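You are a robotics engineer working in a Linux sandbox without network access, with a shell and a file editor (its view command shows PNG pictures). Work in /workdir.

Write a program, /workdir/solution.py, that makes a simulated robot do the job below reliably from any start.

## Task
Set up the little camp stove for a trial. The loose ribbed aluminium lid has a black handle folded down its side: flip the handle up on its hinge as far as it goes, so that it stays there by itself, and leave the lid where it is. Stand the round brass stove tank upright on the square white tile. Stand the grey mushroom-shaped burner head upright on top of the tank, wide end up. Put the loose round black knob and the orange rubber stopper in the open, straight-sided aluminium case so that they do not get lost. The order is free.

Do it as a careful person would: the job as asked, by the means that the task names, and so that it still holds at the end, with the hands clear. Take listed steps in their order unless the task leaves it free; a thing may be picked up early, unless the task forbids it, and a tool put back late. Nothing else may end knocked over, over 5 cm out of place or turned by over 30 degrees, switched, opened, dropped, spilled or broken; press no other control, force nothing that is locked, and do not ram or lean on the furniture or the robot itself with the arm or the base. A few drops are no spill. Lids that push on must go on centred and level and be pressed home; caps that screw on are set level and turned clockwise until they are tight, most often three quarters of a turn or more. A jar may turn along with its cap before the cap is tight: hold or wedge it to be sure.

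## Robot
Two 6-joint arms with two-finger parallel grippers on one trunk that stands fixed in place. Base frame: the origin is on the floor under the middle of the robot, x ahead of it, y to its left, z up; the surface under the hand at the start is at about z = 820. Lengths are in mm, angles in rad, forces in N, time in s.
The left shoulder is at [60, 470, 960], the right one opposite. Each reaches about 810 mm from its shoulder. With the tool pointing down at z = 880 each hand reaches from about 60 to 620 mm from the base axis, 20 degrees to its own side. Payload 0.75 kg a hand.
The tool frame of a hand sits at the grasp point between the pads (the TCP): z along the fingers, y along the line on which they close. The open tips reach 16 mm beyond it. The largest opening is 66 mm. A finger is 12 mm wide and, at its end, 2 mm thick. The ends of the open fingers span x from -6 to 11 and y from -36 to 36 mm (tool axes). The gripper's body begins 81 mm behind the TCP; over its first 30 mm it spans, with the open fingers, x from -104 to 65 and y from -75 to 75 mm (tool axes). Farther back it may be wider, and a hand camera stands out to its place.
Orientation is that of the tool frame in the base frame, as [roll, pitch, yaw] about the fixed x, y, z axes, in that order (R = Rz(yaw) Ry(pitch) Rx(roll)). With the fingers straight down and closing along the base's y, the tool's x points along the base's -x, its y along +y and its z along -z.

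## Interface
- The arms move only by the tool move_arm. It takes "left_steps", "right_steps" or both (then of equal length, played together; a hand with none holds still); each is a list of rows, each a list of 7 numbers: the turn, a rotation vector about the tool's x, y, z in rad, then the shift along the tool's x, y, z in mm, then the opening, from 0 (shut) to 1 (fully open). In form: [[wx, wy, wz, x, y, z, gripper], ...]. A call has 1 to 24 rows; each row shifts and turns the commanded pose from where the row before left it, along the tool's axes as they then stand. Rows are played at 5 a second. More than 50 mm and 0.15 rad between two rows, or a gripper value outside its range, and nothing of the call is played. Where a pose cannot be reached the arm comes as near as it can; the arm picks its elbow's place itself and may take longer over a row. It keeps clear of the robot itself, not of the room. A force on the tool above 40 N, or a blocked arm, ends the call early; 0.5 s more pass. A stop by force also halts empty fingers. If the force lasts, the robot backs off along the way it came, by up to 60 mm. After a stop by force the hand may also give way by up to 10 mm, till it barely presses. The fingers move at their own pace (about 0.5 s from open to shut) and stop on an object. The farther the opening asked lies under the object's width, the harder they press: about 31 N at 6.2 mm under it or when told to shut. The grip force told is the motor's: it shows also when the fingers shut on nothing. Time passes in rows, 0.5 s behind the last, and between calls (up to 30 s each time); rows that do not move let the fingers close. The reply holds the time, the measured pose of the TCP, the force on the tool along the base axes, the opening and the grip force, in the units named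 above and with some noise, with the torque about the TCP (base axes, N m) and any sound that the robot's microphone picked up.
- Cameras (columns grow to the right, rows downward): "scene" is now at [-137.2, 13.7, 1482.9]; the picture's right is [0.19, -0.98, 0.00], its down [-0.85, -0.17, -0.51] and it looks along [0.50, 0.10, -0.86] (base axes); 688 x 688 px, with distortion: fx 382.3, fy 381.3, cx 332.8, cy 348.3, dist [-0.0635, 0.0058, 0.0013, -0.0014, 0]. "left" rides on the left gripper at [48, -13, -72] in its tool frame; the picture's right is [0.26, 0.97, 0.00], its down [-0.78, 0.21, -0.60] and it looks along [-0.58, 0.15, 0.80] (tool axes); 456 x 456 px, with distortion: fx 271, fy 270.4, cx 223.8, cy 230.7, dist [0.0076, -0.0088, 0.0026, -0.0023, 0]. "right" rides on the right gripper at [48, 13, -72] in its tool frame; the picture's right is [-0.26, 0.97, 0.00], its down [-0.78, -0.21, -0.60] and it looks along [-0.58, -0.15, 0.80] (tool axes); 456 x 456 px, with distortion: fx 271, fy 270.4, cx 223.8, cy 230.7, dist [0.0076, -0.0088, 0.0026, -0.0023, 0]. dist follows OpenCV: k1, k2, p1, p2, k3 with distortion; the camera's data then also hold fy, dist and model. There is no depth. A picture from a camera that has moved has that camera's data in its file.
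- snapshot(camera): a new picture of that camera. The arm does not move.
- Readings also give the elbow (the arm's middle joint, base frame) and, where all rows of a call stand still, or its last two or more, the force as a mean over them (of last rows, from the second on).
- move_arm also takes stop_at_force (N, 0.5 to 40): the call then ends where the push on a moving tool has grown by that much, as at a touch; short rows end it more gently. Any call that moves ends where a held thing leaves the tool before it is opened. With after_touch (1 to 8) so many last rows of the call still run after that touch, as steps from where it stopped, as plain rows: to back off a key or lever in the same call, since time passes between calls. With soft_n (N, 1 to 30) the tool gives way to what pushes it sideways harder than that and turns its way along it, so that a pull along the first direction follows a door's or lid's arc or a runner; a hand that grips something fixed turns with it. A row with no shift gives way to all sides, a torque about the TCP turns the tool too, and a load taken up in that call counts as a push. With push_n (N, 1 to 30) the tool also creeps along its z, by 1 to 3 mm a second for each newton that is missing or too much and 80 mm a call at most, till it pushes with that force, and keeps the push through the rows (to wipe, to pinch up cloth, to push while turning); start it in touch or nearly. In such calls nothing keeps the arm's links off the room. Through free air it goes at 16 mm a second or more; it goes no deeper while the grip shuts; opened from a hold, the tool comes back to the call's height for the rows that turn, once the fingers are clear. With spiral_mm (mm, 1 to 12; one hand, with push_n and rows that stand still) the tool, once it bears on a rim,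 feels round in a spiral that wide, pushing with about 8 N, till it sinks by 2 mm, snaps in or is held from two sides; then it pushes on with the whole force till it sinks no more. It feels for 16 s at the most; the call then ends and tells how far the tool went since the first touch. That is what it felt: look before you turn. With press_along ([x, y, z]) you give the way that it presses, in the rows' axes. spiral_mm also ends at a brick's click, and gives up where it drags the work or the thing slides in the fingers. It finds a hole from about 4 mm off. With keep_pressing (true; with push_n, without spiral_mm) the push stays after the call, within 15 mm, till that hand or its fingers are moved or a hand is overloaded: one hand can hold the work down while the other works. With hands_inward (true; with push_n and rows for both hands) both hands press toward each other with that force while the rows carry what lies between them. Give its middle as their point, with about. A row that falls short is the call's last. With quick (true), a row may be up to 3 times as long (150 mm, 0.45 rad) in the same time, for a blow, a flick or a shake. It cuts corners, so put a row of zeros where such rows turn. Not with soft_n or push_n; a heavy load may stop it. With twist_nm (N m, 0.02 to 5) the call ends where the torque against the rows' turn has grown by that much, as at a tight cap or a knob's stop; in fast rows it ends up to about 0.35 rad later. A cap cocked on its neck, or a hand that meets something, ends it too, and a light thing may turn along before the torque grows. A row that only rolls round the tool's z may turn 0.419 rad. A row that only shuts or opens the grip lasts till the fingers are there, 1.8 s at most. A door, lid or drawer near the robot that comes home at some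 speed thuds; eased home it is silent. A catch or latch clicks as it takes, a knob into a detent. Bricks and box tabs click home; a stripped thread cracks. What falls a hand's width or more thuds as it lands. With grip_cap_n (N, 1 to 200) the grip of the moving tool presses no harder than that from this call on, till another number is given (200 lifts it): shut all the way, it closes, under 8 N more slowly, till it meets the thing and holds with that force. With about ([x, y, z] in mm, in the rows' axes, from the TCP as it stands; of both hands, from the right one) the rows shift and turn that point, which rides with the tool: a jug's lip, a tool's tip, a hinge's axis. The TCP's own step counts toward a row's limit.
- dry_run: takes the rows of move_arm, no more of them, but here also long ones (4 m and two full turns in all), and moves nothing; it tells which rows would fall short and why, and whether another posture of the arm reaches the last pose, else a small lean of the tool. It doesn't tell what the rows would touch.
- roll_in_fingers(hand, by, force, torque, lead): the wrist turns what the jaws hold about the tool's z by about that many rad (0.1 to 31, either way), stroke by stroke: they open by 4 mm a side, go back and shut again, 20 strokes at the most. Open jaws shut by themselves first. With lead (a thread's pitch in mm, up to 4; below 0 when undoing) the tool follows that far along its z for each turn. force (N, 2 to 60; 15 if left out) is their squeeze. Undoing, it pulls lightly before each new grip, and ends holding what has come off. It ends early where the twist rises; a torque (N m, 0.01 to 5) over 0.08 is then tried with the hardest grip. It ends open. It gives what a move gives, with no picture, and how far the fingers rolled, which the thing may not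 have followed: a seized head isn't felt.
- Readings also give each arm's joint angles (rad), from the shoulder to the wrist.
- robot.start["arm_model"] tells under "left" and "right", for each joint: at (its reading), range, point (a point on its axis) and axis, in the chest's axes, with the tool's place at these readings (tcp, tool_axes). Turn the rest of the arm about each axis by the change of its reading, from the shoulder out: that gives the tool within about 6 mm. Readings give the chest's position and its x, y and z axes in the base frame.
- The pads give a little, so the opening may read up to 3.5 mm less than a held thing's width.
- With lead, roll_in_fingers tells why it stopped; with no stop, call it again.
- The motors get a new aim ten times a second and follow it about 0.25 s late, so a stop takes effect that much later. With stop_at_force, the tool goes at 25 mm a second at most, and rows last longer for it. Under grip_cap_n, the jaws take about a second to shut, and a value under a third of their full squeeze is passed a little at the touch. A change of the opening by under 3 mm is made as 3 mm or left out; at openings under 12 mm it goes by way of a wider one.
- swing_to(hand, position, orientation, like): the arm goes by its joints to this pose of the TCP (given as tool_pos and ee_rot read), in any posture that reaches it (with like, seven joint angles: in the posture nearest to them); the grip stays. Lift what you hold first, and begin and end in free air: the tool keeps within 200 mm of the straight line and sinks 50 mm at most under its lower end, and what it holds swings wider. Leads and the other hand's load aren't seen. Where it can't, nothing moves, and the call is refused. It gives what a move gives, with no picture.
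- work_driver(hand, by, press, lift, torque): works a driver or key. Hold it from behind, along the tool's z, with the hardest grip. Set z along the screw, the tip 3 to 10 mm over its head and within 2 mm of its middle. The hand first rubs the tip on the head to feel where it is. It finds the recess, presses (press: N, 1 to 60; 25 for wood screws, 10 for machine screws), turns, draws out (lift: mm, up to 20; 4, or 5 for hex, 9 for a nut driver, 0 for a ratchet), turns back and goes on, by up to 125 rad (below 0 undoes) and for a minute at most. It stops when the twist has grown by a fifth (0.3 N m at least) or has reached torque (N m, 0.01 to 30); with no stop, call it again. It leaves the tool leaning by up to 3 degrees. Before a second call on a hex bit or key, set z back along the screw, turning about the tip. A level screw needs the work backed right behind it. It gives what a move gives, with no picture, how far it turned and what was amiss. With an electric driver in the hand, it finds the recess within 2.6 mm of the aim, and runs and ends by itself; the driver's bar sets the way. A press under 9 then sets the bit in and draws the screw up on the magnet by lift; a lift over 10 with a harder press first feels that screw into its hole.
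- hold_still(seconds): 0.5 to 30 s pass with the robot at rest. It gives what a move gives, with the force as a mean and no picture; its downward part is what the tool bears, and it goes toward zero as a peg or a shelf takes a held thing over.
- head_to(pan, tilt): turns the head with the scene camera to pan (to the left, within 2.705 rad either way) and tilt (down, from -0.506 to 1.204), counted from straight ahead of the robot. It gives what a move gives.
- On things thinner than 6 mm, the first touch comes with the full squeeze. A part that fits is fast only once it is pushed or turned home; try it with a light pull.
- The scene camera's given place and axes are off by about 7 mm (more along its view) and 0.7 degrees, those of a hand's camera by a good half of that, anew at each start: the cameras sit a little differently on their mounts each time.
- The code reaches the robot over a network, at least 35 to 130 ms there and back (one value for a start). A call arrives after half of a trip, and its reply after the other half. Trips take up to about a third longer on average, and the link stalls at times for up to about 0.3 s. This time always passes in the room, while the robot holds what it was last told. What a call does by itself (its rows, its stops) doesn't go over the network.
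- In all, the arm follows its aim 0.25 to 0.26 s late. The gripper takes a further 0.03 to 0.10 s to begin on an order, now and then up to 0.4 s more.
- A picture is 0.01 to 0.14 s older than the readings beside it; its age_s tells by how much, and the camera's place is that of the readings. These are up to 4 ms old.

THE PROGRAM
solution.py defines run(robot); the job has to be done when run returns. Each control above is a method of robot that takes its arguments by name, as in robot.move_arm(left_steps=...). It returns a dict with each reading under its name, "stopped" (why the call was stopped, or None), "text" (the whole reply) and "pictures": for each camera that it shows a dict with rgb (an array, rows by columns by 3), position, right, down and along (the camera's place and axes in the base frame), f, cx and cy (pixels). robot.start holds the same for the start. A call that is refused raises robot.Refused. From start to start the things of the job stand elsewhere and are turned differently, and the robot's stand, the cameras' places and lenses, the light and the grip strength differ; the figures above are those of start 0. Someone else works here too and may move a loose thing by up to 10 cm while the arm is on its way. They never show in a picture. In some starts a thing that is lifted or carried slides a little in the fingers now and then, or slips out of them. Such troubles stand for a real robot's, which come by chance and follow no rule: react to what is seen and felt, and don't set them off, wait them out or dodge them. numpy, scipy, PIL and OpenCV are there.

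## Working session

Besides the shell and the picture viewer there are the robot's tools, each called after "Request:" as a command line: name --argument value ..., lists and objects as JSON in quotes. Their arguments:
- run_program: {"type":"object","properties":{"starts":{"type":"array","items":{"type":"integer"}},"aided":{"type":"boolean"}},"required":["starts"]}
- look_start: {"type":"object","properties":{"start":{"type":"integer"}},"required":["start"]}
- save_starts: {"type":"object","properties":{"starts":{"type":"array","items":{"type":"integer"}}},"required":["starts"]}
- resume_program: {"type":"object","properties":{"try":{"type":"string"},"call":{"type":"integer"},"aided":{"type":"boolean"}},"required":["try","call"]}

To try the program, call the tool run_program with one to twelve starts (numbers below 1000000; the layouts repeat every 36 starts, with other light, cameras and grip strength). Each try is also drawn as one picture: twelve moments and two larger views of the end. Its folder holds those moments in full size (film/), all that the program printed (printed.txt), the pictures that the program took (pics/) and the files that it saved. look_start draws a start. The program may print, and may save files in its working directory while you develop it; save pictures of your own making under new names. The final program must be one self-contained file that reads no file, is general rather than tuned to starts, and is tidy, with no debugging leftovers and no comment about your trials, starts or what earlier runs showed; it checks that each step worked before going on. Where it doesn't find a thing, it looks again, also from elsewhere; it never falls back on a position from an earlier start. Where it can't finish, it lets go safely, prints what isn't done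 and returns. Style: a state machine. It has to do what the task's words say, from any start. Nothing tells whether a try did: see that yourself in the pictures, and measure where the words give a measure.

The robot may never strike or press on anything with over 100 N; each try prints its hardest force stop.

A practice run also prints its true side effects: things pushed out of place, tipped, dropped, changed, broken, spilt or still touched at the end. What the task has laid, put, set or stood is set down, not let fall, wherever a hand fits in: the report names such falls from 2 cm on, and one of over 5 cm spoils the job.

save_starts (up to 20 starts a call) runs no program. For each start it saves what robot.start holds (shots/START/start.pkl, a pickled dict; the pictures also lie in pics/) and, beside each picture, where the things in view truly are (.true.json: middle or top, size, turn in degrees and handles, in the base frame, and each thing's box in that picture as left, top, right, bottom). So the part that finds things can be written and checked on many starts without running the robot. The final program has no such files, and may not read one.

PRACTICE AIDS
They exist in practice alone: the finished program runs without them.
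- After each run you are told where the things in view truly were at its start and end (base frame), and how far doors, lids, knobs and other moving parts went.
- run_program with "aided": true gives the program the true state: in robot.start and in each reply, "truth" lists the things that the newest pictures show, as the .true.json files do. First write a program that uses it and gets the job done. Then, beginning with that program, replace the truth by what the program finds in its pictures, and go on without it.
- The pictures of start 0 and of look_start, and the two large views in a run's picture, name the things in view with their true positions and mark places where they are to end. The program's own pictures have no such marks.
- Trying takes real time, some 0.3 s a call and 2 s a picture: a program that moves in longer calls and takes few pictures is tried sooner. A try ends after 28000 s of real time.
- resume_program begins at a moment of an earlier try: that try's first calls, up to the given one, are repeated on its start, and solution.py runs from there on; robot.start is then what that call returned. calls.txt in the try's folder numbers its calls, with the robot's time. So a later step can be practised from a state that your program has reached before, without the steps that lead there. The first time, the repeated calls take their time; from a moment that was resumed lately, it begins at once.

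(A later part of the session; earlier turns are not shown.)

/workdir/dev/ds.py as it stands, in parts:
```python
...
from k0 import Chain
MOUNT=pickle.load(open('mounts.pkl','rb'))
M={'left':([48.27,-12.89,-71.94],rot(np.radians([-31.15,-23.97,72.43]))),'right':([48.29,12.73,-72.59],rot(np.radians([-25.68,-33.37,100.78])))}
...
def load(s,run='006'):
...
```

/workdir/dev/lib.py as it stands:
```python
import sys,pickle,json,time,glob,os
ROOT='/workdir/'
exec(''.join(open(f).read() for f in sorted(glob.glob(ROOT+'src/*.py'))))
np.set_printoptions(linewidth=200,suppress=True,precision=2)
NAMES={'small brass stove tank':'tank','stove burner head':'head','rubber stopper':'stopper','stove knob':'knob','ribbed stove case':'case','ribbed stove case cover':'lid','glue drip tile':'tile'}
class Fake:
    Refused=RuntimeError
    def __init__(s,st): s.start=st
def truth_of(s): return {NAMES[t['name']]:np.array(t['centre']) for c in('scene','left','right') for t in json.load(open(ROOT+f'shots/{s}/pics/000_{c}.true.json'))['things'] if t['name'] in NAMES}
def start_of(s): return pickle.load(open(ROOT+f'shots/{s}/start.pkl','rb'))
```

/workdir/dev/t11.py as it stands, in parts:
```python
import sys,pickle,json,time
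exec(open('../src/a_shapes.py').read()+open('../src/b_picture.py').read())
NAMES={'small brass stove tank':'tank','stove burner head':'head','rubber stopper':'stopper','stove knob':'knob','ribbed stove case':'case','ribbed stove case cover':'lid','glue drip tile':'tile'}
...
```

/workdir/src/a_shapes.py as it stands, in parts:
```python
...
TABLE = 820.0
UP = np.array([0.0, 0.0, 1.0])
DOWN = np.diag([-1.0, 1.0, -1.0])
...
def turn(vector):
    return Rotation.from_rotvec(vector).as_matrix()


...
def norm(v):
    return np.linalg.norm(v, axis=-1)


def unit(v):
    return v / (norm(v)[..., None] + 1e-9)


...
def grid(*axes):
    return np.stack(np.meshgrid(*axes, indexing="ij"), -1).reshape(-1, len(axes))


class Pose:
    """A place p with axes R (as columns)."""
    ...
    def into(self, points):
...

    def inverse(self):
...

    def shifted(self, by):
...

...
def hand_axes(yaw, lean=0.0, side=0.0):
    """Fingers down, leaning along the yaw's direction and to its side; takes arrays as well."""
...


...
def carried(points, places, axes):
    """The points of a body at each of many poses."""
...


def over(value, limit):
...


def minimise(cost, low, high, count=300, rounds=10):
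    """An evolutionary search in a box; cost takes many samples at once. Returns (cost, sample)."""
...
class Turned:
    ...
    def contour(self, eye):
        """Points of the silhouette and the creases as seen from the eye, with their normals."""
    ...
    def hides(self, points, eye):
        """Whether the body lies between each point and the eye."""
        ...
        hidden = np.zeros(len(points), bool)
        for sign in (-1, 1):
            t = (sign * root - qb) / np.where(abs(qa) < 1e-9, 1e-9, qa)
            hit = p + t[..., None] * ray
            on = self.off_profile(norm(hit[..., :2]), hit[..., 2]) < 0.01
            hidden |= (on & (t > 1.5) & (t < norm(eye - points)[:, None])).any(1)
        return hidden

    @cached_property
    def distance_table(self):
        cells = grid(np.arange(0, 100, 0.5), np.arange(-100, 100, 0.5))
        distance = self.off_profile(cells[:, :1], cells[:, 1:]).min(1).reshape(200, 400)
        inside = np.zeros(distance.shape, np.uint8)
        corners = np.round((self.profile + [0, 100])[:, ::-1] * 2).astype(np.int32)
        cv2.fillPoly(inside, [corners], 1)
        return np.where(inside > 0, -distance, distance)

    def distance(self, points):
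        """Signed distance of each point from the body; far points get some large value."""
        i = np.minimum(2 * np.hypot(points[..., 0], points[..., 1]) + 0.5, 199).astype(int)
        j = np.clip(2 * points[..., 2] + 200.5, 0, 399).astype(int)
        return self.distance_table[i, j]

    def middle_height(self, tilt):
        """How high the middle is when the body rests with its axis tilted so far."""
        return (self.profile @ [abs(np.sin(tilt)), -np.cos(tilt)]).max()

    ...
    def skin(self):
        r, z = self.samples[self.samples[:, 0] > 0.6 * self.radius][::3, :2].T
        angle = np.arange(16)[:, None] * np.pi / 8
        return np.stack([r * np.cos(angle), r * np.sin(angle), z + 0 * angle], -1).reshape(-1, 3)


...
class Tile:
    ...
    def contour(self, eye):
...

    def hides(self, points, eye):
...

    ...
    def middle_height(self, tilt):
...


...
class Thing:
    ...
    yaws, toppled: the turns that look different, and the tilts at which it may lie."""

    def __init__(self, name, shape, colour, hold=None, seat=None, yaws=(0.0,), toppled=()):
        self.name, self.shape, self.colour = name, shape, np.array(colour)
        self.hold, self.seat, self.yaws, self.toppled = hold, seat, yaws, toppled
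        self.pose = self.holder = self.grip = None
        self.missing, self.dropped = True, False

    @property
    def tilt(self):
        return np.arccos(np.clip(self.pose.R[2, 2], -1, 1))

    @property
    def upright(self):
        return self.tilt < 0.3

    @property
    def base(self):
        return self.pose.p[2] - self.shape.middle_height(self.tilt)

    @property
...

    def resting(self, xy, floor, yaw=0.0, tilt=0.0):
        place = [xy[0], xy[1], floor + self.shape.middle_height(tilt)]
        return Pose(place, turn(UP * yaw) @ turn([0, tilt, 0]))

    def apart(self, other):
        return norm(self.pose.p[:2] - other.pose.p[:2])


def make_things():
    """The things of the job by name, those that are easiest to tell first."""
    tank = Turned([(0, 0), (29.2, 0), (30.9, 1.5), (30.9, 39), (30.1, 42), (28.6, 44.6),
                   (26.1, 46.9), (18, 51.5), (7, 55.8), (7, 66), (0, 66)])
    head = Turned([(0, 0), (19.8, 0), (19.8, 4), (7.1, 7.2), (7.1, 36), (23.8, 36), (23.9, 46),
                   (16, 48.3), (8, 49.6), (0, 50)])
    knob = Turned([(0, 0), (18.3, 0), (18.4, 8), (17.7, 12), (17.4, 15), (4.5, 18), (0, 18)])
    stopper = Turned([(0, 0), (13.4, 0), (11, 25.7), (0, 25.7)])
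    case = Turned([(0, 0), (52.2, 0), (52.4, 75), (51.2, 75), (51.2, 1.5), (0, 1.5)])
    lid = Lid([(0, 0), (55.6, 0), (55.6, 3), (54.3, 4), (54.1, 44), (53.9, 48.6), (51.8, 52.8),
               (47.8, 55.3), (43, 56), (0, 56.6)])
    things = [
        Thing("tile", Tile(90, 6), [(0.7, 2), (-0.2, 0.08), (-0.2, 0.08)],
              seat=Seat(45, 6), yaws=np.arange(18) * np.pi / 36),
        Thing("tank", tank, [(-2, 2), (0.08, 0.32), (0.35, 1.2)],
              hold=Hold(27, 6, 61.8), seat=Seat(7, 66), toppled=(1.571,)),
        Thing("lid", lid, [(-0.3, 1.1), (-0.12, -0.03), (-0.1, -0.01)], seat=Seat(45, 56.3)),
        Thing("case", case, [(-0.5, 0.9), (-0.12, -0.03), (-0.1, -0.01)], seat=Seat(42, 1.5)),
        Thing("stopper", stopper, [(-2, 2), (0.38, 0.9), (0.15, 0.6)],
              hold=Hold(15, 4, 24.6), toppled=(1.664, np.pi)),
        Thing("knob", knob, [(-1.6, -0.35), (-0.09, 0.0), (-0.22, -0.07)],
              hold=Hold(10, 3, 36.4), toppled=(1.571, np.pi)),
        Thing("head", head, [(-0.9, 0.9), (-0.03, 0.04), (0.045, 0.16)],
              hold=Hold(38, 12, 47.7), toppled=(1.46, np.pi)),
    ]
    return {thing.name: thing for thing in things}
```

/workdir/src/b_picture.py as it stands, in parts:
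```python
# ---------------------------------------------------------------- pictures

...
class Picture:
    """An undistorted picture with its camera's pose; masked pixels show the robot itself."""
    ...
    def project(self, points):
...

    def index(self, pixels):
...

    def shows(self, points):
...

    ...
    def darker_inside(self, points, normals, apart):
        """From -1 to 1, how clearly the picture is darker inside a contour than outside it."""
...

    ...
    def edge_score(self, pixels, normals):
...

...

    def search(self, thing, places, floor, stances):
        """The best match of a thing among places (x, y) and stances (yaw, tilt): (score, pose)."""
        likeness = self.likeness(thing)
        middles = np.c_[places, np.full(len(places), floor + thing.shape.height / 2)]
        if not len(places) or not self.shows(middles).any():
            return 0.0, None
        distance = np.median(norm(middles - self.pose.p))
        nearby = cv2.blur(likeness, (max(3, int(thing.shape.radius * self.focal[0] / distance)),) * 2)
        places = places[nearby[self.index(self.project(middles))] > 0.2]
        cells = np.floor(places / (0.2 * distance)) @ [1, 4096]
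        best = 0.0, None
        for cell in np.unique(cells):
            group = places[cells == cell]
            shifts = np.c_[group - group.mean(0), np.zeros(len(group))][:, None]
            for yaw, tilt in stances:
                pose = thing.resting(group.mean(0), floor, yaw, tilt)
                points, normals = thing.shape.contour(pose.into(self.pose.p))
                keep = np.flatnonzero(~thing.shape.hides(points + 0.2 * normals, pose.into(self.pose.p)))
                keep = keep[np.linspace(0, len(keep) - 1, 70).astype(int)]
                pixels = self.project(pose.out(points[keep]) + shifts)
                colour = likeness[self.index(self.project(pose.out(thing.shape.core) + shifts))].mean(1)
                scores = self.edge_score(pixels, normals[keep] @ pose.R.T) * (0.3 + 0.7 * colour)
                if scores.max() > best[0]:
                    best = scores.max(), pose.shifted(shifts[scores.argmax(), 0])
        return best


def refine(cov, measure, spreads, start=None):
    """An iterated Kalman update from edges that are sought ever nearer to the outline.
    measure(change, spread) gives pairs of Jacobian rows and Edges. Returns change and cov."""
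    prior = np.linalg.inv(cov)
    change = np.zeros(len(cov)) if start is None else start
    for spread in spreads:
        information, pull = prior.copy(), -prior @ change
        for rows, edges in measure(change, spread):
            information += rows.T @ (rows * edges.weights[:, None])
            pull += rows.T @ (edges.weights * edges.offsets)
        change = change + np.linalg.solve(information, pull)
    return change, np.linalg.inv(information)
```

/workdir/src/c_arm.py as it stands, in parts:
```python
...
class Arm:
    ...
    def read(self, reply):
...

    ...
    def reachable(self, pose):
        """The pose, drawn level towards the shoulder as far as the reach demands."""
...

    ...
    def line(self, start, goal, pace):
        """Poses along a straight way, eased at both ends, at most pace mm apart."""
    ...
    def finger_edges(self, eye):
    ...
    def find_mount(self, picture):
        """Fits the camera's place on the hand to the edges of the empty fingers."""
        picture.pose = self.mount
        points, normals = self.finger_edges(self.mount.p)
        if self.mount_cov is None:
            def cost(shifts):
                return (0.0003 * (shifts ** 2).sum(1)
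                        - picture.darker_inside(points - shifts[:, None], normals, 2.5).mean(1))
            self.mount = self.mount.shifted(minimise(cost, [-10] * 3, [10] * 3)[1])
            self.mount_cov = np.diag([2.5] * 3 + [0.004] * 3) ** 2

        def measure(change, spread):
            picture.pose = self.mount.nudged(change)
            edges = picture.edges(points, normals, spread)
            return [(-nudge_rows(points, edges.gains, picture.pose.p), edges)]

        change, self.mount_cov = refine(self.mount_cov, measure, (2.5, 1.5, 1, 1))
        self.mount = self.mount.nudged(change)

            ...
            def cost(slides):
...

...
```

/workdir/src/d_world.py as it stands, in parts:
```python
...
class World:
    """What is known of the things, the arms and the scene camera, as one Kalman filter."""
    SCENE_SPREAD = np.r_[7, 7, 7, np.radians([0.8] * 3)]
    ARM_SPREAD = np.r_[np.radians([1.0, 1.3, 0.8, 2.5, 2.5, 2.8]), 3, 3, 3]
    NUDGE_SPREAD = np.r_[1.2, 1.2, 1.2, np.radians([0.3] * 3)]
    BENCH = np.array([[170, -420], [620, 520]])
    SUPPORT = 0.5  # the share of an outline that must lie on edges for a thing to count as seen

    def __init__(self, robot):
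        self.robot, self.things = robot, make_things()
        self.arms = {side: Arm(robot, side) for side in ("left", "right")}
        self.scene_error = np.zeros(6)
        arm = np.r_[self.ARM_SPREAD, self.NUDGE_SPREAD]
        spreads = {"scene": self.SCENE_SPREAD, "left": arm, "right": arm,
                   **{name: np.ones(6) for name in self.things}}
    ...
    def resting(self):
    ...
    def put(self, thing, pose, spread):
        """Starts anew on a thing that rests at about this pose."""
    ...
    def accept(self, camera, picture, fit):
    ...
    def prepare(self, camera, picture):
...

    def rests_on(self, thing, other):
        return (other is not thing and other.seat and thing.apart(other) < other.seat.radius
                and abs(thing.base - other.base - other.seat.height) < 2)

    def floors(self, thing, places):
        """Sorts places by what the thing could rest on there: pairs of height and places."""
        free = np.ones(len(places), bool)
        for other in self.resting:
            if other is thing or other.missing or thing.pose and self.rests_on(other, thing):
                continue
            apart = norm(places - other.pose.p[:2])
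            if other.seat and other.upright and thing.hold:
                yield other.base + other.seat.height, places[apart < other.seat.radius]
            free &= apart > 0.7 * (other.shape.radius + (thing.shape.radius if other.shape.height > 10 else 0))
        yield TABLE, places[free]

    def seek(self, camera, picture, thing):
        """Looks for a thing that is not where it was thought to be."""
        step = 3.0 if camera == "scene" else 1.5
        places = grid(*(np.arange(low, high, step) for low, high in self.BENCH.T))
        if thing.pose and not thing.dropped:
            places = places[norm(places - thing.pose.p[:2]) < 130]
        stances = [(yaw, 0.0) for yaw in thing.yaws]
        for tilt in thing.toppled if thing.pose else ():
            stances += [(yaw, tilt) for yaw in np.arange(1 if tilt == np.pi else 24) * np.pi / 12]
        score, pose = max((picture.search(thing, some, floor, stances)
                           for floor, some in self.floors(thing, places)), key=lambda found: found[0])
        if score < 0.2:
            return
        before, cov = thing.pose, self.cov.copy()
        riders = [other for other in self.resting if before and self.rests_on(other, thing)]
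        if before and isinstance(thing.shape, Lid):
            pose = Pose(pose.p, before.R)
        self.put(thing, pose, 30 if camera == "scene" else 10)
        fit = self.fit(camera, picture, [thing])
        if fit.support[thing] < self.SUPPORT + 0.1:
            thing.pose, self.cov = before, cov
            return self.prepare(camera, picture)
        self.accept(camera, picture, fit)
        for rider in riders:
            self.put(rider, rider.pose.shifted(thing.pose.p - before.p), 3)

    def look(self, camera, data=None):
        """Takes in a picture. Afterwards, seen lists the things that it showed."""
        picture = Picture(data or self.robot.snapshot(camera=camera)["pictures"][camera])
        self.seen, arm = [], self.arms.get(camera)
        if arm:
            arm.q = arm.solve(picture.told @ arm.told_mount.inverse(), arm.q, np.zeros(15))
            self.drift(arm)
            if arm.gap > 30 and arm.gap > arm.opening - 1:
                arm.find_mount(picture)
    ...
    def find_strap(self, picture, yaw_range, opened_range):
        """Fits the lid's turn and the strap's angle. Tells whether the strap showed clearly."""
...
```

```bash
cd /workdir; python3 - <<'E'
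s=open('src/c_arm.py').read()
old=s[s.index('            def cost(shifts):'):s.index('            self.mount_cov = np.diag')]
new='''            shifts = grid(*[np.arange(-10, 10.1)] * 3)
            scores = sum(picture.darker_inside(points - shifts[:, None], normals, apart) for apart in (1.5, 3))
            self.mount = self.mount.shifted(shifts[(scores.mean(1) - 0.0003 * norm(shifts) ** 2).argmax()])
'''
s=s.replace(old,new)
open('src/c_arm.py','w').write(s)
s=open('src/b_picture.py').read()
old=s[s.index('    def search(self'):s.index('def refine')]
new='''    def search(self, thing, places, floor, stances):
        """Good matches of a thing among places (x, y) and stances (yaw, tilt): (score, pose) each."""
        middles = np.c_[places, np.full(len(places), floor + thing.shape.height / 2)]
        shown = self.shows(middles)
        if not shown.any():
            return
        likeness, distance = self.likeness(thing), np.median(norm(middles[shown] - self.pose.p))
        nearby = cv2.blur(likeness, (max(3, int(thing.shape.radius * self.focal[0] / distance)),) * 2)
        places = places[shown & (nearby[self.index(self.project(middles))] > 0.2)]
        cells = np.floor(places / (0.2 * distance)) @ [1, 4096]
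        for cell in np.unique(cells):
            group = places[cells == cell]
            shifts = np.c_[group - group.mean(0), np.zeros(len(group))][:, None]
            for yaw, tilt in stances:
                pose = thing.resting(group.mean(0), floor, yaw, tilt)
                eye = pose.into(self.pose.p)
                points, normals = thing.shape.contour(eye)
                keep = np.flatnonzero(~thing.shape.hides(points + 0.2 * normals, eye))
                keep = keep[np.linspace(0, len(keep) - 1, 70).astype(int)]
                pixels = self.project(pose.out(points[keep]) + shifts)
                colour = likeness[self.index(self.project(pose.out(thing.shape.core) + shifts))].mean(1)
                scores = self.edge_score(pixels, normals[keep] @ pose.R.T) * (0.3 + 0.7 * colour)
                yield scores.max(), pose.shifted(shifts[scores.argmax(), 0])


'''
s=s.replace(old,new)
open('src/b_picture.py','w').write(s)
s=open('src/d_world.py').read()
old=s[s.index('        score, pose = max((picture.search'):s.index('    def look(self')]
new='''        found = sorted((match for floor, some in self.floors(thing, places)
                        for match in picture.search(thing, some, floor, stances)), key=lambda match: -match[0])
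        before, cov, trials = thing.pose, self.cov.copy(), []
        riders = [other for other in self.resting if before and self.rests_on(other, thing)]
        for score, pose in found[:5]:
            if score > max(0.2, 0.6 * found[0][0]):
                self.put(thing, Pose(pose.p, before.R) if before and thing.name == "lid" else pose, 20)
                fit = self.fit(camera, picture, [thing])
                trials.append((fit.support[thing] + 0.3 * score, thing.pose, fit))
        merit, pose, fit = max(trials, key=lambda trial: trial[0], default=(0, None, None))
        self.trials=[round(float(t[0]),2) for t in trials]
        if merit < 0.7:
            thing.pose, self.cov = before, cov
            return self.prepare(camera, picture)
        thing.pose = pose
        self.accept(camera, picture, fit)
        for rider in riders:
            self.put(rider, rider.pose.shifted(thing.pose.p - before.p), 3)

'''
s=s.replace(old,new)
open('src/d_world.py','w').write(s)
E
cd dev; cat > u1.py <<'E'
from lib import *
mounts=pickle.load(open('mounts.pkl','rb'))
M={'left':[48.27,-12.89,-71.94],'right':[48.29,12.73,-72.59]}
_seek=World.seek; TR=[]
def seek(s,c,p,t): _seek(s,c,p,t); TR.append(f'{t.name[:2]}{s.trials}'.replace(' ',''))
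World.seek=seek
for s in range(int(sys.argv[1]),int(sys.argv[2])):
    st=start_of(s); tr=truth_of(s); t0=time.time(); w=World(Fake(st)); out=f'{s:2d}'; TR.clear()
    for c in('scene','left','right'):
        pic=w.look(c,st['pictures'][c])
        if c=='scene':
            ok=w.find_strap(pic,np.pi,(0,0))
        else: out+=' mnt %.1f'%norm(w.arms[c].mount.p-M[c]-mounts[s,c][:3])
    e=[norm(t.pose.p[:2]-tr[n][:2]) if t.pose else 999 for n,t in w.things.items()]
    print(out,'err %.0f'%max(e),*TR,flush=True)
E
export OMP_NUM_THREADS=1; (python3 u1.py 0 18 > ../tmp/o1.txt 2>&1 &) ; python3 u1.py 18 36 > ../tmp/o2.txt 2>&1; sleep 8; cat ../tmp/o1.txt ../tmp/o2.txt
```

```text
 0 mnt 0.2 mnt 0.6 err 8 ti[1.24,1.22,1.22,1.21,1.19] ta[1.14] li[1.08] ca[0.91] st[1.17] kn[1.14] he[0.97,0.94]
 1 mnt 0.2 mnt 0.4 err 12 ti[1.23,1.22,1.2,1.18,1.15] ta[1.11] li[1.07] ca[0.97] st[1.12] kn[1.16] he[0.95]
 2 mnt 0.4 mnt 0.4 err 11 ti[1.23,1.22,1.2,1.17,1.15] ta[1.09] li[1.02,0.78] ca[0.9] st[1.16] kn[1.12] he[0.78]
 3 mnt 0.5 mnt 6.2 err 7 ti[1.24,1.23,1.2,1.19,1.15] ta[1.05] li[0.77,0.96] ca[0.98] st[1.18,1.15] kn[1.14] he[0.93]
 4 mnt 0.8 mnt 0.5 err 7 ti[1.24,1.2,1.2,1.15,1.14] ta[1.1] li[1.12] ca[0.86] st[1.18] kn[1.17] he[0.94]
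 5 mnt 0.5 mnt 0.8 err 10 ti[1.23,1.22,1.18,1.17] ta[1.14] li[1.1] ca[0.88] st[1.16] kn[1.11,1.1] he[0.93]
 6 mnt 0.2 mnt 0.5 err 8 ti[1.16,1.15,1.14,1.11] ta[1.13] li[1.15] ca[1.0] st[1.18] kn[1.16] he[0.99,0.97]
 7 mnt 0.4 mnt 0.5 err 5 ti[1.23,1.21,1.2,1.15,1.15] ta[1.06] li[1.11,0.87] ca[1.01] st[1.16] kn[1.16] he[0.96]
 8 mnt 0.3 mnt 0.5 err 6 ti[1.23,1.23,1.22,1.22,1.19] ta[1.14] li[1.12] ca[0.79] st[1.17] kn[1.16] he[0.96]
 9 mnt 0.7 mnt 0.1 err 5 ti[1.24,1.23,1.18,1.18] ta[1.1] li[1.12,1.0] ca[0.89,0.87] st[1.15] kn[1.16,1.13] he[1.0,1.0] st[]
10 mnt 0.3 mnt 3.7 err 3 ti[1.23,1.21,1.18,1.15] ta[1.12] li[1.15,0.62] ca[0.91] st[1.17] kn[1.12,1.14] he[1.1]
11 mnt 0.5 mnt 0.2 err 7 ti[1.24,1.22,1.21] ta[1.15] li[1.09] ca[] st[1.18] kn[1.13] he[1.05] ca[0.98]
12 mnt 8.3 mnt 0.1 err 7 ti[1.23,1.23,1.17,1.16] ta[1.09] li[1.14] ca[1.0] st[1.19] kn[1.17] he[1.04]
13 mnt 0.5 mnt 0.3 err 7 ti[1.23,1.21,1.19,1.16] ta[1.12] li[1.13] ca[] st[1.17] kn[1.13] he[1.09] ca[1.13]
14 mnt 5.4 mnt 0.3 err 8 ti[1.22,1.21,1.19,1.16,1.15] ta[1.12] li[1.14] ca[0.92] st[1.15] kn[1.17] he[0.95,0.91]
15 mnt 9.3 mnt 0.5 err 11 ti[1.15,1.14,1.12,1.11,0.42] ta[1.14] li[1.14,0.7] ca[1.01] st[1.17] kn[1.16] he[0.99,0.93]
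18 mnt 10.3 mnt 0.4 err 9 ti[1.23,1.22,1.19,1.17,1.16] ta[1.1] li[1.16] ca[1.06,1.04] st[1.17] kn[1.17] he[0.88]
19 mnt 0.3 mnt 0.2 err 8 ti[1.22,1.21,1.17,1.16] ta[1.14] li[1.12,0.69] ca[1.1] st[1.18] kn[1.15] he[1.04]
20 mnt 0.4 mnt 0.3 err 8 ti[1.23,1.21,1.19,1.15] ta[1.16] li[1.07,0.74] ca[1.07] st[1.18,1.15] kn[1.13] he[1.02]
21 mnt 0.5 mnt 0.2 err 14 ti[1.24,1.23,1.19,1.17] ta[1.13] li[1.09] ca[0.94] st[1.17] kn[1.15] he[1.05]
22 mnt 0.1 mnt 0.1 err 6 ti[1.23,1.21,1.19,1.16] ta[1.14] li[1.16] ca[1.03] st[1.17] kn[1.15] he[1.1]
23 mnt 0.6 mnt 0.1 err 4 ti[1.23,1.23,1.18,1.18] ta[1.06] li[1.13] ca[1.04,1.01] st[1.16] kn[1.14] he[1.02]
24 mnt 0.7 mnt 0.2 err 7 ti[1.24,1.23,1.19,1.17] ta[1.12] li[1.03,0.76,0.75] ca[0.89] st[1.17] kn[1.12] he[0.97]
25 mnt 0.1 mnt 8.5 err 7 ti[1.24,1.22,1.2,1.17,1.15] ta[1.13] li[1.08] ca[0.94] st[1.16] kn[1.14] he[0.92,0.94]
26 mnt 0.7 mnt 8.4 err 6 ti[1.24,1.21,1.2,1.16] ta[1.13] li[1.11] ca[1.1,1.08] st[1.15,1.1] kn[1.15] he[1.09]
27 mnt 0.6 mnt 0.1 err 3 ti[1.24,1.23,1.19,1.18] ta[1.12] li[1.05] ca[0.89] st[1.12] kn[1.13] he[0.96]
28 mnt 0.2 mnt 0.1 err 10 ti[1.24,1.22,1.22,1.21,1.2] ta[1.06] li[0.9] ca[] st[1.16] kn[1.17] he[1.07,1.06] ca[1.04,1.05]
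29 mnt 0.3 mnt 0.3 err 7 ti[1.23,1.21,1.2,1.16,1.15] ta[1.1] li[1.13] ca[0.99] st[1.18] kn[1.17] he[1.0,1.0]
30 mnt 0.8 mnt 0.2 err 3 ti[1.23,1.23,1.18,1.17] ta[1.03] li[1.13] ca[0.95] st[1.17] kn[1.16] he[1.05]
31 mnt 0.1 mnt 0.1 err 11 ti[1.24,1.21,1.2,1.15] ta[1.13] li[1.15] ca[1.09] st[1.16] kn[1.12] he[1.07] li[0.62,0.71,1.06]
32 mnt 0.3 mnt 0.2 err 6 ti[1.23,1.2,1.19] ta[1.14] li[1.12] ca[0.83] st[1.16] kn[1.17] he[1.05]
Traceback (most recent call last):
  File "/workdir/dev/u1.py", line 12, in <module>
    ok=w.find_strap(pic,np.pi,(0,0))
  File "<string>", line 977, in find_strap
  File "<string>", line 115, in minimise
  File "<string>", line 968, in cost
AttributeError: 'NoneType' object has no attribute 'R'
```

```bash
cd /workdir/dev; tail -3 ../tmp/o1.txt; cat >> lib.py <<'E'
from PIL import Image
def dots(img,px,col,k=1):
    for u,v in px: cv2.circle(img,(int(round((u+.5)*k-.5)),int(round((v+.5)*k-.5))),0 if k==1 else 1,col,-1)
def bright(rgb): return (255*(rgb/255.)**.65).astype(np.uint8)
def sheet(ims,cols,out=ROOT+'tmp/a.png'):
    h=max(i.shape[0] for i in ims); w=max(i.shape[1] for i in ims); W=np.zeros((h*((len(ims)+cols-1)//cols),w*cols,3),np.uint8)
    for n,i in enumerate(ims): W[n//cols*h:n//cols*h+i.shape[0],n%cols*w:n%cols*w+i.shape[1]]=i
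    Image.fromarray(W).save(out)
E
cat > u2.py <<'E'
from lib import *
mounts=pickle.load(open('mounts.pkl','rb'))
M={'left':[48.27,-12.89,-71.94],'right':[48.29,12.73,-72.59]}
ims=[]
for s,c in((3,'right'),(12,'left'),(15,'left'),(18,'left'),(25,'right')):
    st=start_of(s); a=Arm(Fake(st),c); pic=Picture(st['pictures'][c]); a.find_mount(pic); im=bright(pic.rgb)
    print(s,c,a.mount.p-M[c],mounts[s,c][:3])
    P,N=a.finger_edges(a.mount.p); pic.pose=a.mount; dots(im,pic.project(P),(0,255,0))
    pic.pose=Pose(M[c]+mounts[s,c][:3],a.told_mount.R); dots(im,pic.project(P),(255,0,0)); ims.append(im[120:])
st=start_of(33); w=World(Fake(st)); pic=w.look('scene',st['pictures']['scene']); im=bright(pic.rgb); im[pic.mask>0]//=2; ims.append(im[100:436,120:576])
sheet(ims,3)
E
python3 u2.py
```

```text
15 mnt 9.3 mnt 0.5 err 11 ti[1.15,1.14,1.12,1.11,0.42] ta[1.14] li[1.14,0.7] ca[1.01] st[1.17] kn[1.16] he[0.99,0.93]
16 mnt 0.5 mnt 0.6 err 7 ti[1.22,1.21,1.18,1.17] ta[1.12] li[1.03] ca[] st[1.18] kn[1.17] he[0.96] ca[0.95,0.96]
17 mnt 0.3 mnt 0.2 err 5 ti[1.23,1.22,1.18,1.17,1.14] ta[1.14] li[1.14] ca[1.07] st[1.17] kn[1.16] he[1.0,1.0]
3 right [-7.14  0.39  1.73] [-5.81  0.09  7.8 ]
12 left [  0.79  -2.52 -10.44] [-1.13  1.52 -3.47]
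15 left [  1.96  -0.47 -10.01] [-0.03  4.51 -2.41]
18 left [-7.48  1.02  4.  ] [-4.56  3.36 -5.57]
25 right [ 0.78  4.38 -9.59] [ 2.3   3.76 -1.2 ]
```

View /workdir/tmp/a.png

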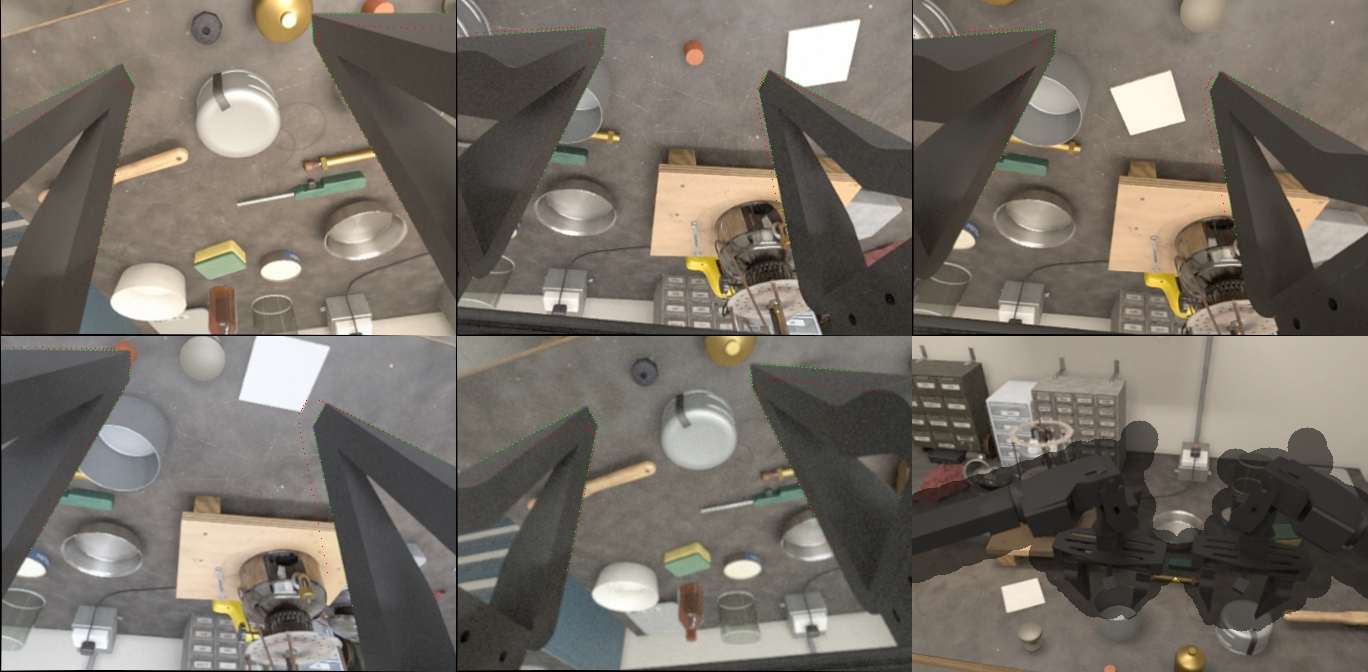

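```bash
cd /workdir; sed -i 's/shifts = grid(\*\[np.arange(-10, 10.1)\] \* 3)/shifts = grid(*[np.linspace(-15, 15, 27)] * 3)/; s/0.0003 \* norm(shifts)/0.0002 * norm(shifts)/' src/c_arm.py; cd dev; cat > u3.py <<'E'
from lib import *
_fit=World.fit; SUP=[]
def fit(s,*a,**k): f=_fit(s,*a,**k); SUP.append(f.support); return f
World.fit=fit
for s in map(int,sys.argv[1:]):
    st,log,mv=pickle.load(open(f'../runs/006_start{s}/log.pkl','rb')); w=World(Fake(st)); t0=time.time(); low={}
    for c in('scene','left','right'): w.look(c,st['pictures'][c])
    for i,(c,r,p) in enumerate(log):
        for a in w.arms.values(): a.read(r); a.opening=a.gap
        SUP.clear(); pic=w.look(c,p['pictures'][c])
        for t,v in SUP[0].items(): low.setdefault(t.name,[]).append(v)
        if len(SUP)>1 or any(t.missing for t in w.things.values()): print(s,i,c,[{t.name:round(float(v),2) for t,v in x.items()} for x in SUP[:2]],[n for n,t in w.things.items() if t.missing])
    tr={NAMES[t['name']]:np.array(t['centre']) for c,r,p in log for t in p['truth'] if t['name'] in NAMES}
    print(s,{n:(np.round(np.min(v),2).item(),np.round(np.median(v),2).item()) for n,v in low.items()})
    print(np.array([t.pose.p[:2]-tr[n][:2] for n,t in w.things.items()]).T,'%.0fs'%(time.time()-t0))
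E
export OMP_NUM_THREADS=1; (python3 u3.py 0 1 2 > ../tmp/o1.txt 2>&1 &) ; python3 u3.py 4 7 9 > ../tmp/o2.txt 2>&1; sleep 5; cat ../tmp/o1.txt ../tmp/o2.txt | cut -c1-260
```

```text
0 {'tile': (1.0, 1.0), 'knob': (0.82, 0.94), 'tank': (0.78, 0.98), 'lid': (0.7, 0.84), 'case': (0.53, 0.81), 'stopper': (0.97, 1.0), 'head': (0.72, 0.91)}
[[-1.59  1.36  1.38  0.82  0.66  1.79 -0.01]
 [ 5.67  4.69  5.45  5.48  5.1   5.21  5.07]] 20s
1 {'tile': (1.0, 1.0), 'lid': (0.65, 0.87), 'knob': (0.79, 0.95), 'tank': (0.87, 0.96), 'case': (0.61, 0.82), 'stopper': (0.97, 1.0), 'head': (0.75, 0.92)}
[[ -9.44 -11.68 -13.14 -10.18 -12.05 -12.63  -9.88]
 [ -2.44  -0.53  -0.43  -1.6   -0.42  -0.73  -0.75]] 21s
2 18 left [{'head': 0.44}, {}] ['head']
2 {'tile': (0.96, 1.0), 'case': (0.63, 0.85), 'head': (0.44, 0.71), 'knob': (0.77, 0.96), 'tank': (0.86, 0.94), 'lid': (0.57, 0.85), 'stopper': (0.94, 1.0)}
[[-7.6  -6.35 -6.63 -5.77 -6.59 -6.76 -5.86]
 [ 2.09  1.75  2.65  1.38  2.19  2.25  1.64]] 22s
4 {'tile': (1.0, 1.0), 'head': (0.74, 0.94), 'lid': (0.64, 0.88), 'knob': (0.88, 0.95), 'tank': (0.91, 0.98), 'case': (0.79, 0.92), 'stopper': (0.96, 1.0)}
[[-5.01 -3.44 -2.77 -3.49 -4.01 -2.86 -3.81]
 [ 3.53  2.36  3.87  3.24  2.72  2.67  2.28]] 20s
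7 {'tile': (1.0, 1.0), 'stopper': (0.94, 1.0), 'head': (0.68, 0.92), 'knob': (0.86, 0.96), 'tank': (0.91, 0.97), 'lid': (0.69, 0.88), 'case': (0.78, 0.85)}
[[-6.23 -6.26 -6.12 -5.86 -6.15 -6.59 -5.76]
 [ 0.42  0.44  0.89  0.49  0.81  0.82  0.48]] 21s
9 0 left [{'tile': 1.0}] ['stopper']
9 1 right [{'lid': 0.77, 'knob': 0.96}] ['stopper']
9 11 right [{'tile': 1.0, 'tank': 0.15, 'case': 0.68, 'stopper': 1.0, 'head': 0.9}, {'tile': 1.0, 'case': 0.69, 'stopper': 1.0, 'head': 0.89}] []
9 {'tile': (1.0, 1.0), 'lid': (0.6, 0.8), 'knob': (0.86, 0.95), 'tank': (0.15, 0.96), 'case': (0.55, 0.77), 'stopper': (0.99, 1.0), 'head': (0.69, 0.9)}
[[3.06 2.09 1.67 2.49 2.11 1.56 3.03]
 [0.7  1.08 0.55 0.44 0.95 0.3  0.68]] 25s
```

```bash
cd /workdir; python3 - <<'E'
s=open('src/a_shapes.py').read()
a=s.index('    @cached_property\n    def distance_table'); b=s.index('    def middle_height(self, tilt):\n        """How high')
s=s[:a]+s[b:]
s=s.replace("return (self.profile @ [abs(np.sin(tilt)), -np.cos(tilt)]).max()","return (self.profile @ [abs(np.sin(tilt)), -np.cos(tilt)]).max(0)")
a=s.index('    def distance(self, points):\n        return (abs(points)'); b=s.index('    def middle_height(self, tilt):\n        return self.height / 2')
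s=s[:a]+s[b:]
s=s.replace('''        r, z = self.samples[self.samples[:, 0] > 0.6 * self.radius][::3, :2].T
''','''        """Points round the wide parts of the body."""
        r, z = self.profile[self.profile[:, 0] > 0.6 * self.radius].T
''')
s=s.replace('''        return norm(self.pose.p[:2] - other.pose.p[:2])
''','''        return norm(self.pose.p[:2] - other.pose.p[:2])

    def distance(self, points):
        """Signed distance of each point from the cylinder round the thing."""
        local = self.pose.into(points)
        out = np.hypot(local[..., 0], local[..., 1]) - self.shape.radius
        up = abs(local[..., 2]) - self.shape.height / 2
        return np.where((out > 0) & (up > 0), np.hypot(out, up), np.maximum(out, up))

    def rests_on(self, other):
        return bool(other is not self and other.seat and self.apart(other) < other.seat.radius
                    and abs(self.base - other.floor) < 2)
''')
s=s.replace('''    def resting(self, xy''','''    @property
    def floor(self):
        return self.base + self.seat.height

    def resting(self, xy''')
s=s.replace('''        self.missing, self.dropped = True, False
''','''        self.missing, self.dropped = True, False
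        self.up = UP  # which of its own directions is to point up when it is set down
''')
s=s.replace('''def make_things():''','''BORE = 51.2  # the radius of the case inside
GOALS = {"tank": "tile", "knob": "case", "stopper": "case", "head": "tank"}


def make_things():''').replace("(51.2, 75), (51.2, 1.5)","(BORE, 75), (BORE, 1.5)")
open('src/a_shapes.py','w').write(s)
s=open('src/d_world.py').read()
a=s.index('    def rests_on(self'); b=s.index('    def floors(')
s=s[:a]+s[b:]
s=s.replace("self.rests_on(other, thing)","other.rests_on(thing)").replace("yield other.base + other.seat.height,","yield other.floor,").replace("SUPPORT = 0.5 ","SUPPORT = 0.42 ")
open('src/d_world.py','w').write(s)
E
cat > src/e_plans.py <<'E'
# ---------------------------------------------------------------- plans

Plan = namedtuple("Plan", "cost arm goal angles")


def grasp_poses(thing, yaw, lean):
    """The hand's places and axes for taking a thing with these angles."""
    axes = hand_axes(yaw, lean)
    pad = thing.pose.out(UP * (thing.hold.height - thing.shape.height / 2))
    return pad - axes @ (TIP - UP * thing.hold.depth), axes


def place_poses(arm, thing, goal, grip, settings):
    """The hand's places and axes for setting a thing down on a goal, or on the bench for None.
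    Settings are rows of x, y, drop, the hand's roll, and two angles by which the thing tilts."""
    x, y, drop, roll, lean, side = settings.T
    up = DOWN @ grip.R @ thing.up
    level = turn(unit(np.cross(up, UP)) * np.arccos(np.clip(up[2], -1, 1))) @ DOWN
    seat = np.r_[goal.pose.p[:2], goal.floor] if goal else UP * TABLE
    middles = seat + np.stack([x, y, drop], -1)
    axes = hand_axes(arm.radial(middles) + roll, lean, side) @ DOWN @ level
    middles[..., 2] += thing.shape.middle_height(np.arccos(np.clip((axes @ grip.R)[..., 2, 2], -1, 1)))
    return middles - axes @ grip.p, axes


def crowding(room, wanted=12.0):
    return 10 * (over(wanted, room) / wanted) ** 2 + 8 * over(2.5, room)


class Planner:
    """Chooses arms, angles and ways by the cost of reach and of crowding."""
    LEANS = (-0.3, -0.15, 0.0, 0.15, 0.3, 0.45, 0.6)
    RELAY = 9.0  # the cost of handing a thing over by way of the bench
    LIMIT = 70.0

    def __init__(self, world):
        self.world = world
        self.front = np.inf

    def room(self, points, ignore=()):
        """For each set of points, how near it comes to the resting things."""
        room = np.full(len(points), 100.0)
        for thing in self.world.resting:
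            low = points[:, points[..., 2].min(0) < thing.top + 40]
            if thing not in ignore and low.size and norm(low[:, 0] - thing.pose.p).min() < 250:
                room = np.minimum(room, thing.distance(low).min(1))
        return room

    def strain(self, arm, places, axes, points):
        """The cost of reaching far, of grazing the bench, and of nearing what may lie behind the job."""
        stretch = arm.stretch(places, axes)
        behind = max(thing.pose.p[0] for thing in self.world.resting) + 60
        return (over(stretch, 545) ** 2 / 250 + 4 * over(stretch, arm.REACH - 5)
                + 8 * over(TABLE + 3, points[..., 2].min(1)) + over(points[..., 0].max(1), behind) / 10
                + 3 * (1 + axes[:, 2, 2]) + 200 * over(axes[:, 2, 2], -0.62))

    def grasps(self, arm, thing):
        """For each lean the best way to take the thing: (cost, yaw, lean)."""
        radial, cloud = arm.radial(thing.pose.p), arm.cloud(self.opening(thing))
        rolls = np.linspace(-arm.ROLL, arm.ROLL, 41)
        found = []
        for lean in self.LEANS:
            places, axes = grasp_poses(thing, radial + rolls, lean)
            points = carried(cloud, places, axes)
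            costs = (self.strain(arm, places, axes, points) + 0.3 * rolls ** 2
                     + crowding(self.room(points, [thing, self.world.things["tile"]])))
            found.append((costs.min(), radial + rolls[costs.argmin()], lean))
        return found

    @staticmethod
    def opening(thing):
        return min(thing.hold.width + 20, WIDEST)

    def place(self, arm, thing, goal, grip):
        """The best way to set a held thing down: (cost, settings for place_poses)."""
        things = self.world.things
        case, tile = things["case"], things["tile"]
        cloud = arm.cloud(thing.hold.width + (3.5 if goal is case else 12))
        other = next(a for a in self.world.arms.values() if a is not arm)
        mates = [things[name] for name in GOALS if GOALS[name] == "case" and name != thing.name]
        first = not any(mate.pose and mate.rests_on(case) for mate in mates)

        def cost(settings):
            places, axes = place_poses(arm, thing, goal, grip, settings)
            points = carried(cloud, places, axes)
            skin = carried(grip.out(thing.shape.skin), places, axes)
            total = self.strain(arm, places, axes, points) + 0.3 * settings[:, 3] ** 2
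            if goal is case:
                inner = np.concatenate([points[:, cloud[:, 2] > -67], skin], 1)
                wall, above = BORE - norm(inner[..., :2] - case.pose.p[:2]), inner[..., 2] - case.top
                room = np.where(above < 0, wall, np.hypot(over(wall, 0), above)).min(1)
                room = np.minimum(room, self.room(points[:, cloud[:, 2] <= -67], [thing]))
                return (total + crowding(room, 8) + crowding(self.room(inner, [thing, case]) + 2, 6) / 2
                        + 0.4 * settings[:, 2] + 15 * norm(settings[:, 4:]) ** 2
                        + first * over(20, norm(settings[:, :2])) / 3)
            total += crowding(self.room(points, [thing, goal, tile]))
            if goal:
                return total + crowding(self.room(skin, [thing, goal, tile]), 6)
            taking = other.stretch(skin.mean(1), DOWN)
            return total + crowding(self.room(skin, [thing]), 50) + over(taking, 535) ** 2 / 400

        if goal is case:
            high = np.array([35, 35, 14, arm.ROLL, 0.4, 0.4])
            return minimise(cost, -high * [1, 1, 0, 1, 1, 1], high, count=200, rounds=12)
        x, y = ((0, 0), (0, 0)) if goal else ((self.front, self.front + 140), (-140, 140))
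        return minimise(cost, [x[0], y[0], 0, -arm.ROLL, 0, 0], [x[1], y[1], 0, arm.ROLL, 0, 0],
                        count=30 if goal else 100, rounds=4)

    def move(self, thing, goal):
        """The best arm and grasp for bringing a thing to its goal, or to the other arm."""
        plans = []
        for arm in self.world.arms.values():
            for cost, yaw, lean in sorted(self.grasps(arm, thing))[:4]:
                grip = Pose(*grasp_poses(thing, yaw, lean)).inverse() @ thing.pose
                for to in {goal, None}:
                    least = cost + self.RELAY * (to is not goal)
                    if least < min([self.LIMIT, *(plan.cost for plan in plans)]):
                        total = least + self.place(arm, thing, to, grip)[0]
                        if to is not goal:
                            total += self.second_leg(arm, thing, goal)
                        plans.append(Plan(total, arm, to, (yaw, lean)))
        return min(plans, key=lambda plan: plan.cost, default=None)

    def second_leg(self, arm, thing, goal):
        other = next(a for a in self.world.arms.values() if a is not arm)
        return self.place(other, thing, goal, Pose(*grasp_poses(thing, 0.0, 0.15)).inverse() @ thing.pose)[0]

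    def way(self, arm, goal):
        """Corners of the lowest clear way from the hand to a pose: up, across and down."""
        cloud, margin = arm.cloud(WIDEST)[::2], 25
        if arm.held:
            cloud, margin = np.r_[cloud, arm.held.grip.out(arm.held.shape.skin)], 15
        start = arm.hand
        for height in np.arange(min(start.p[2], goal.p[2]), TABLE + 220, 10):
            ends = [arm.reachable(end.shifted(UP * over(height, end.p[2]))) for end in (start, goal)]
            poses = [ends[0], *arm.line(*ends, 20)]
            points = np.array([pose.out(cloud) for pose in poses])
            room = np.minimum(self.room(points), points[..., 2].min(1) - TABLE)
            if room.min() > margin:
                return [*ends, goal]
        return [*(arm.reachable(end.shifted(UP * over(TABLE + 220, end.p[2]))) for end in (start, goal)), goal]


E
cat > dev/u4.py <<'E'
from lib import *
def world_of(s):
    st=start_of(s); tr=truth_of(s); w=World(Fake(st))
    for n,t in w.things.items(): t.pose=t.resting(tr[n][:2],TABLE); t.missing=False
    w.things['lid'].pose=w.things['lid'].resting(tr['lid'][:2],TABLE,np.radians(192.7))
    p=Planner(w); p.front=min(v[0] for v in tr.values()); return w,p
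if __name__=='__main__':
  for s in range(int(sys.argv[1]),int(sys.argv[2])):
    w,p=world_of(s); out=f'{s:2d}'; t0=time.time()
    for n,g in GOALS.items():
        th=w.things[n]; out+=' | '+n[:2]
        for leg in range(3):
            pl=p.move(th,w.things[g])
            if not pl: out+=' NONE'; break
            grip=Pose(*grasp_poses(th,*pl.angles)).inverse()@th.pose
            c,se=p.place(pl.arm,th,pl.goal,grip); h=Pose(*place_poses(pl.arm,th,pl.goal,grip,se)); th.pose=th.resting((h@grip).p[:2],pl.goal.floor if pl.goal else TABLE)
            out+=f' {pl.arm.side[0].upper()}{pl.cost:.0f}/{c:.0f} l{pl.angles[1]*100:.0f}'+('' if pl.goal else ' >')
            if pl.goal and g=='case': out+=f' (off{norm(se[:2]):.0f} dr{se[2]:.0f} ti{np.degrees(norm(se[4:])):.0f})'
            if pl.goal: break
    print(out,'%.0fs'%(time.time()-t0),flush=True)
E
cd dev; export OMP_NUM_THREADS=1; (python3 u4.py 0 18 > ../tmp/o1.txt 2>&1 &) ; python3 u4.py 18 36 > ../tmp/o2.txt 2>&1; sleep 15; cat ../tmp/o1.txt ../tmp/o2.txt | cut -c1-260
```

```text
Still running in the background as job /tmp/bash_jobs.1000/39dae6cce13e (pid 1982).
```

```bash
cd /workdir; cat tmp/o1.txt tmp/o2.txt | cut -c1-260; ps aux | grep u4 | head
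```

```text
 0 | ta L0/0 l15 | kn L13/13 l60 (off19 dr13 ti19) | st L6/5 l15 (off19 dr5 ti12) | he L0/0 l0 51s
 1 | ta L0/0 l30 | kn R13/13 l15 (off29 dr14 ti19) | st L2/2 l45 (off15 dr0 ti10) | he L1/1 l-15 30s
 2 | ta L0/0 l30 | kn L11/11 l60 (off20 dr13 ti17) | st L3/3 l-15 (off17 dr1 ti11) | he L1/1 l-15 31s
 3 | ta L0/0 l15 | kn L12/12 l60 (off19 dr14 ti21) | st L4/4 l0 (off17 dr1 ti17) | he L0/0 l0 39s
 4 | ta L0/0 l15 | kn L12/12 l45 (off17 dr14 ti19) | st L4/4 l0 (off18 dr1 ti18) | he L0/0 l0 59s
 5 | ta L1/0 l45 | kn R12/12 l15 (off22 dr14 ti14) | st L3/3 l0 (off18 dr0 ti18) | he L0/0 l0 42s
 6 | ta L2/1 l60 | kn R19/19 l15 (off28 dr14 ti21) | st L2/2 l0 (off15 dr0 ti15) | he L0/0 l15 42s
 7 | ta L0/0 l30 | kn R11/11 l0 (off20 dr13 ti20) | st L2/2 l0 (off12 dr0 ti13) | he L1/1 l-15 46s
 8 | ta L0/0 l0 | kn L12/12 l60 (off19 dr12 ti20) | st L4/4 l0 (off14 dr0 ti13) | he L0/0 l0 36s
 9 | ta L0/0 l30 | kn R11/11 l0 (off20 dr14 ti20) | st L2/2 l15 (off19 dr1 ti11) | he L0/0 l0 32s
10 | ta L0/0 l0 | kn L13/12 l60 (off18 dr13 ti20) | st L7/6 l-15 (off28 dr7 ti12) | he L0/0 l0 38s
11 | ta L1/0 l45 | kn R23/0 l30 > L12/12 l0 (off20 dr14 ti20) | st L6/6 l15 (off28 dr0 ti28) | he L0/0 l0 69s
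12 | ta L0/0 l15 | kn L12/12 l60 (off21 dr14 ti15) | st L9/9 l15 (off29 dr10 ti20) | he L0/0 l0 43s
18 | ta L1/0 l45 | kn R17/17 l15 (off28 dr14 ti18) | st L7/7 l30 (off27 dr9 ti16) | he L0/0 l0 43s
19 | ta L0/0 l0 | kn L12/12 l60 (off20 dr13 ti23) | st L3/2 l-30 (off26 dr-0 ti10) | he L0/0 l0 40s
20 | ta L0/0 l0 | kn L12/12 l60 (off19 dr13 ti23) | st L4/4 l0 (off18 dr3 ti18) | he L0/0 l0 31s
21 | ta L0/0 l30 | kn L13/13 l60 (off20 dr13 ti19) | st L3/3 l-30 (off24 dr-0 ti11) | he L0/0 l0 41s
22 | ta L0/0 l0 | kn L12/11 l15 (off20 dr14 ti18) | st L4/4 l15 (off15 dr3 ti18) | he L0/0 l0 60s
23 | ta L1/0 l45 | kn R11/11 l0 (off20 dr13 ti20) | st L4/3 l15 (off21 dr4 ti13) | he L0/0 l0 38s
24 | ta L0/0 l0 | kn L16/13 l60 (off18 dr14 ti21) | st L3/3 l0 (off16 dr-0 ti16) | he L0/0 l0 39s
25 | ta L1/0 l45 | kn R18/18 l0 (off23 dr14 ti23) | st L3/3 l30 (off20 dr4 ti4) | he L0/0 l0 30s
26 | ta L0/0 l30 | kn R12/12 l15 (off21 dr14 ti14) | st L3/3 l15 (off21 dr2 ti12) | he L0/0 l0 29s
27 | ta L0/0 l15 | kn L12/12 l60 (off20 dr14 ti21) | st L5/5 l0 (off20 dr1 ti20) | he L0/0 l0 33s
28 | ta L0/0 l30 | kn L13/11 l60 (off20 dr14 ti15) | st L6/6 l30 (off10 dr6 ti18) | he L0/0 l0 34s
29 | ta L0/0 l30 | kn L12/12 l60 (off18 dr14 ti20) | st L6/6 l15 (off20 dr3 ti12) | he L0/0 l0 46s
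30 | ta L0/0 l0 | kn L12/11 l60 (off20 dr12 ti18) | st L3/3 l0 (off12 dr0 ti13) | he L0/0 l0 44s
31 | ta L0/0 l15 | kn L14/13 l60 (off21 dr13 ti16) | st L4/4 l15 (off18 dr0 ti12) | he L0/0 l0 36s
32 | ta L0/0 l15 | kn L12/12 l60 (off20 dr12 ti19) | st R6/6 l30 (off25 dr10 ti9) | he L0/0 l0 39s
agent     2109  0.0  0.0   4320  2696 ?        S    07:52   0:00 grep u4
```

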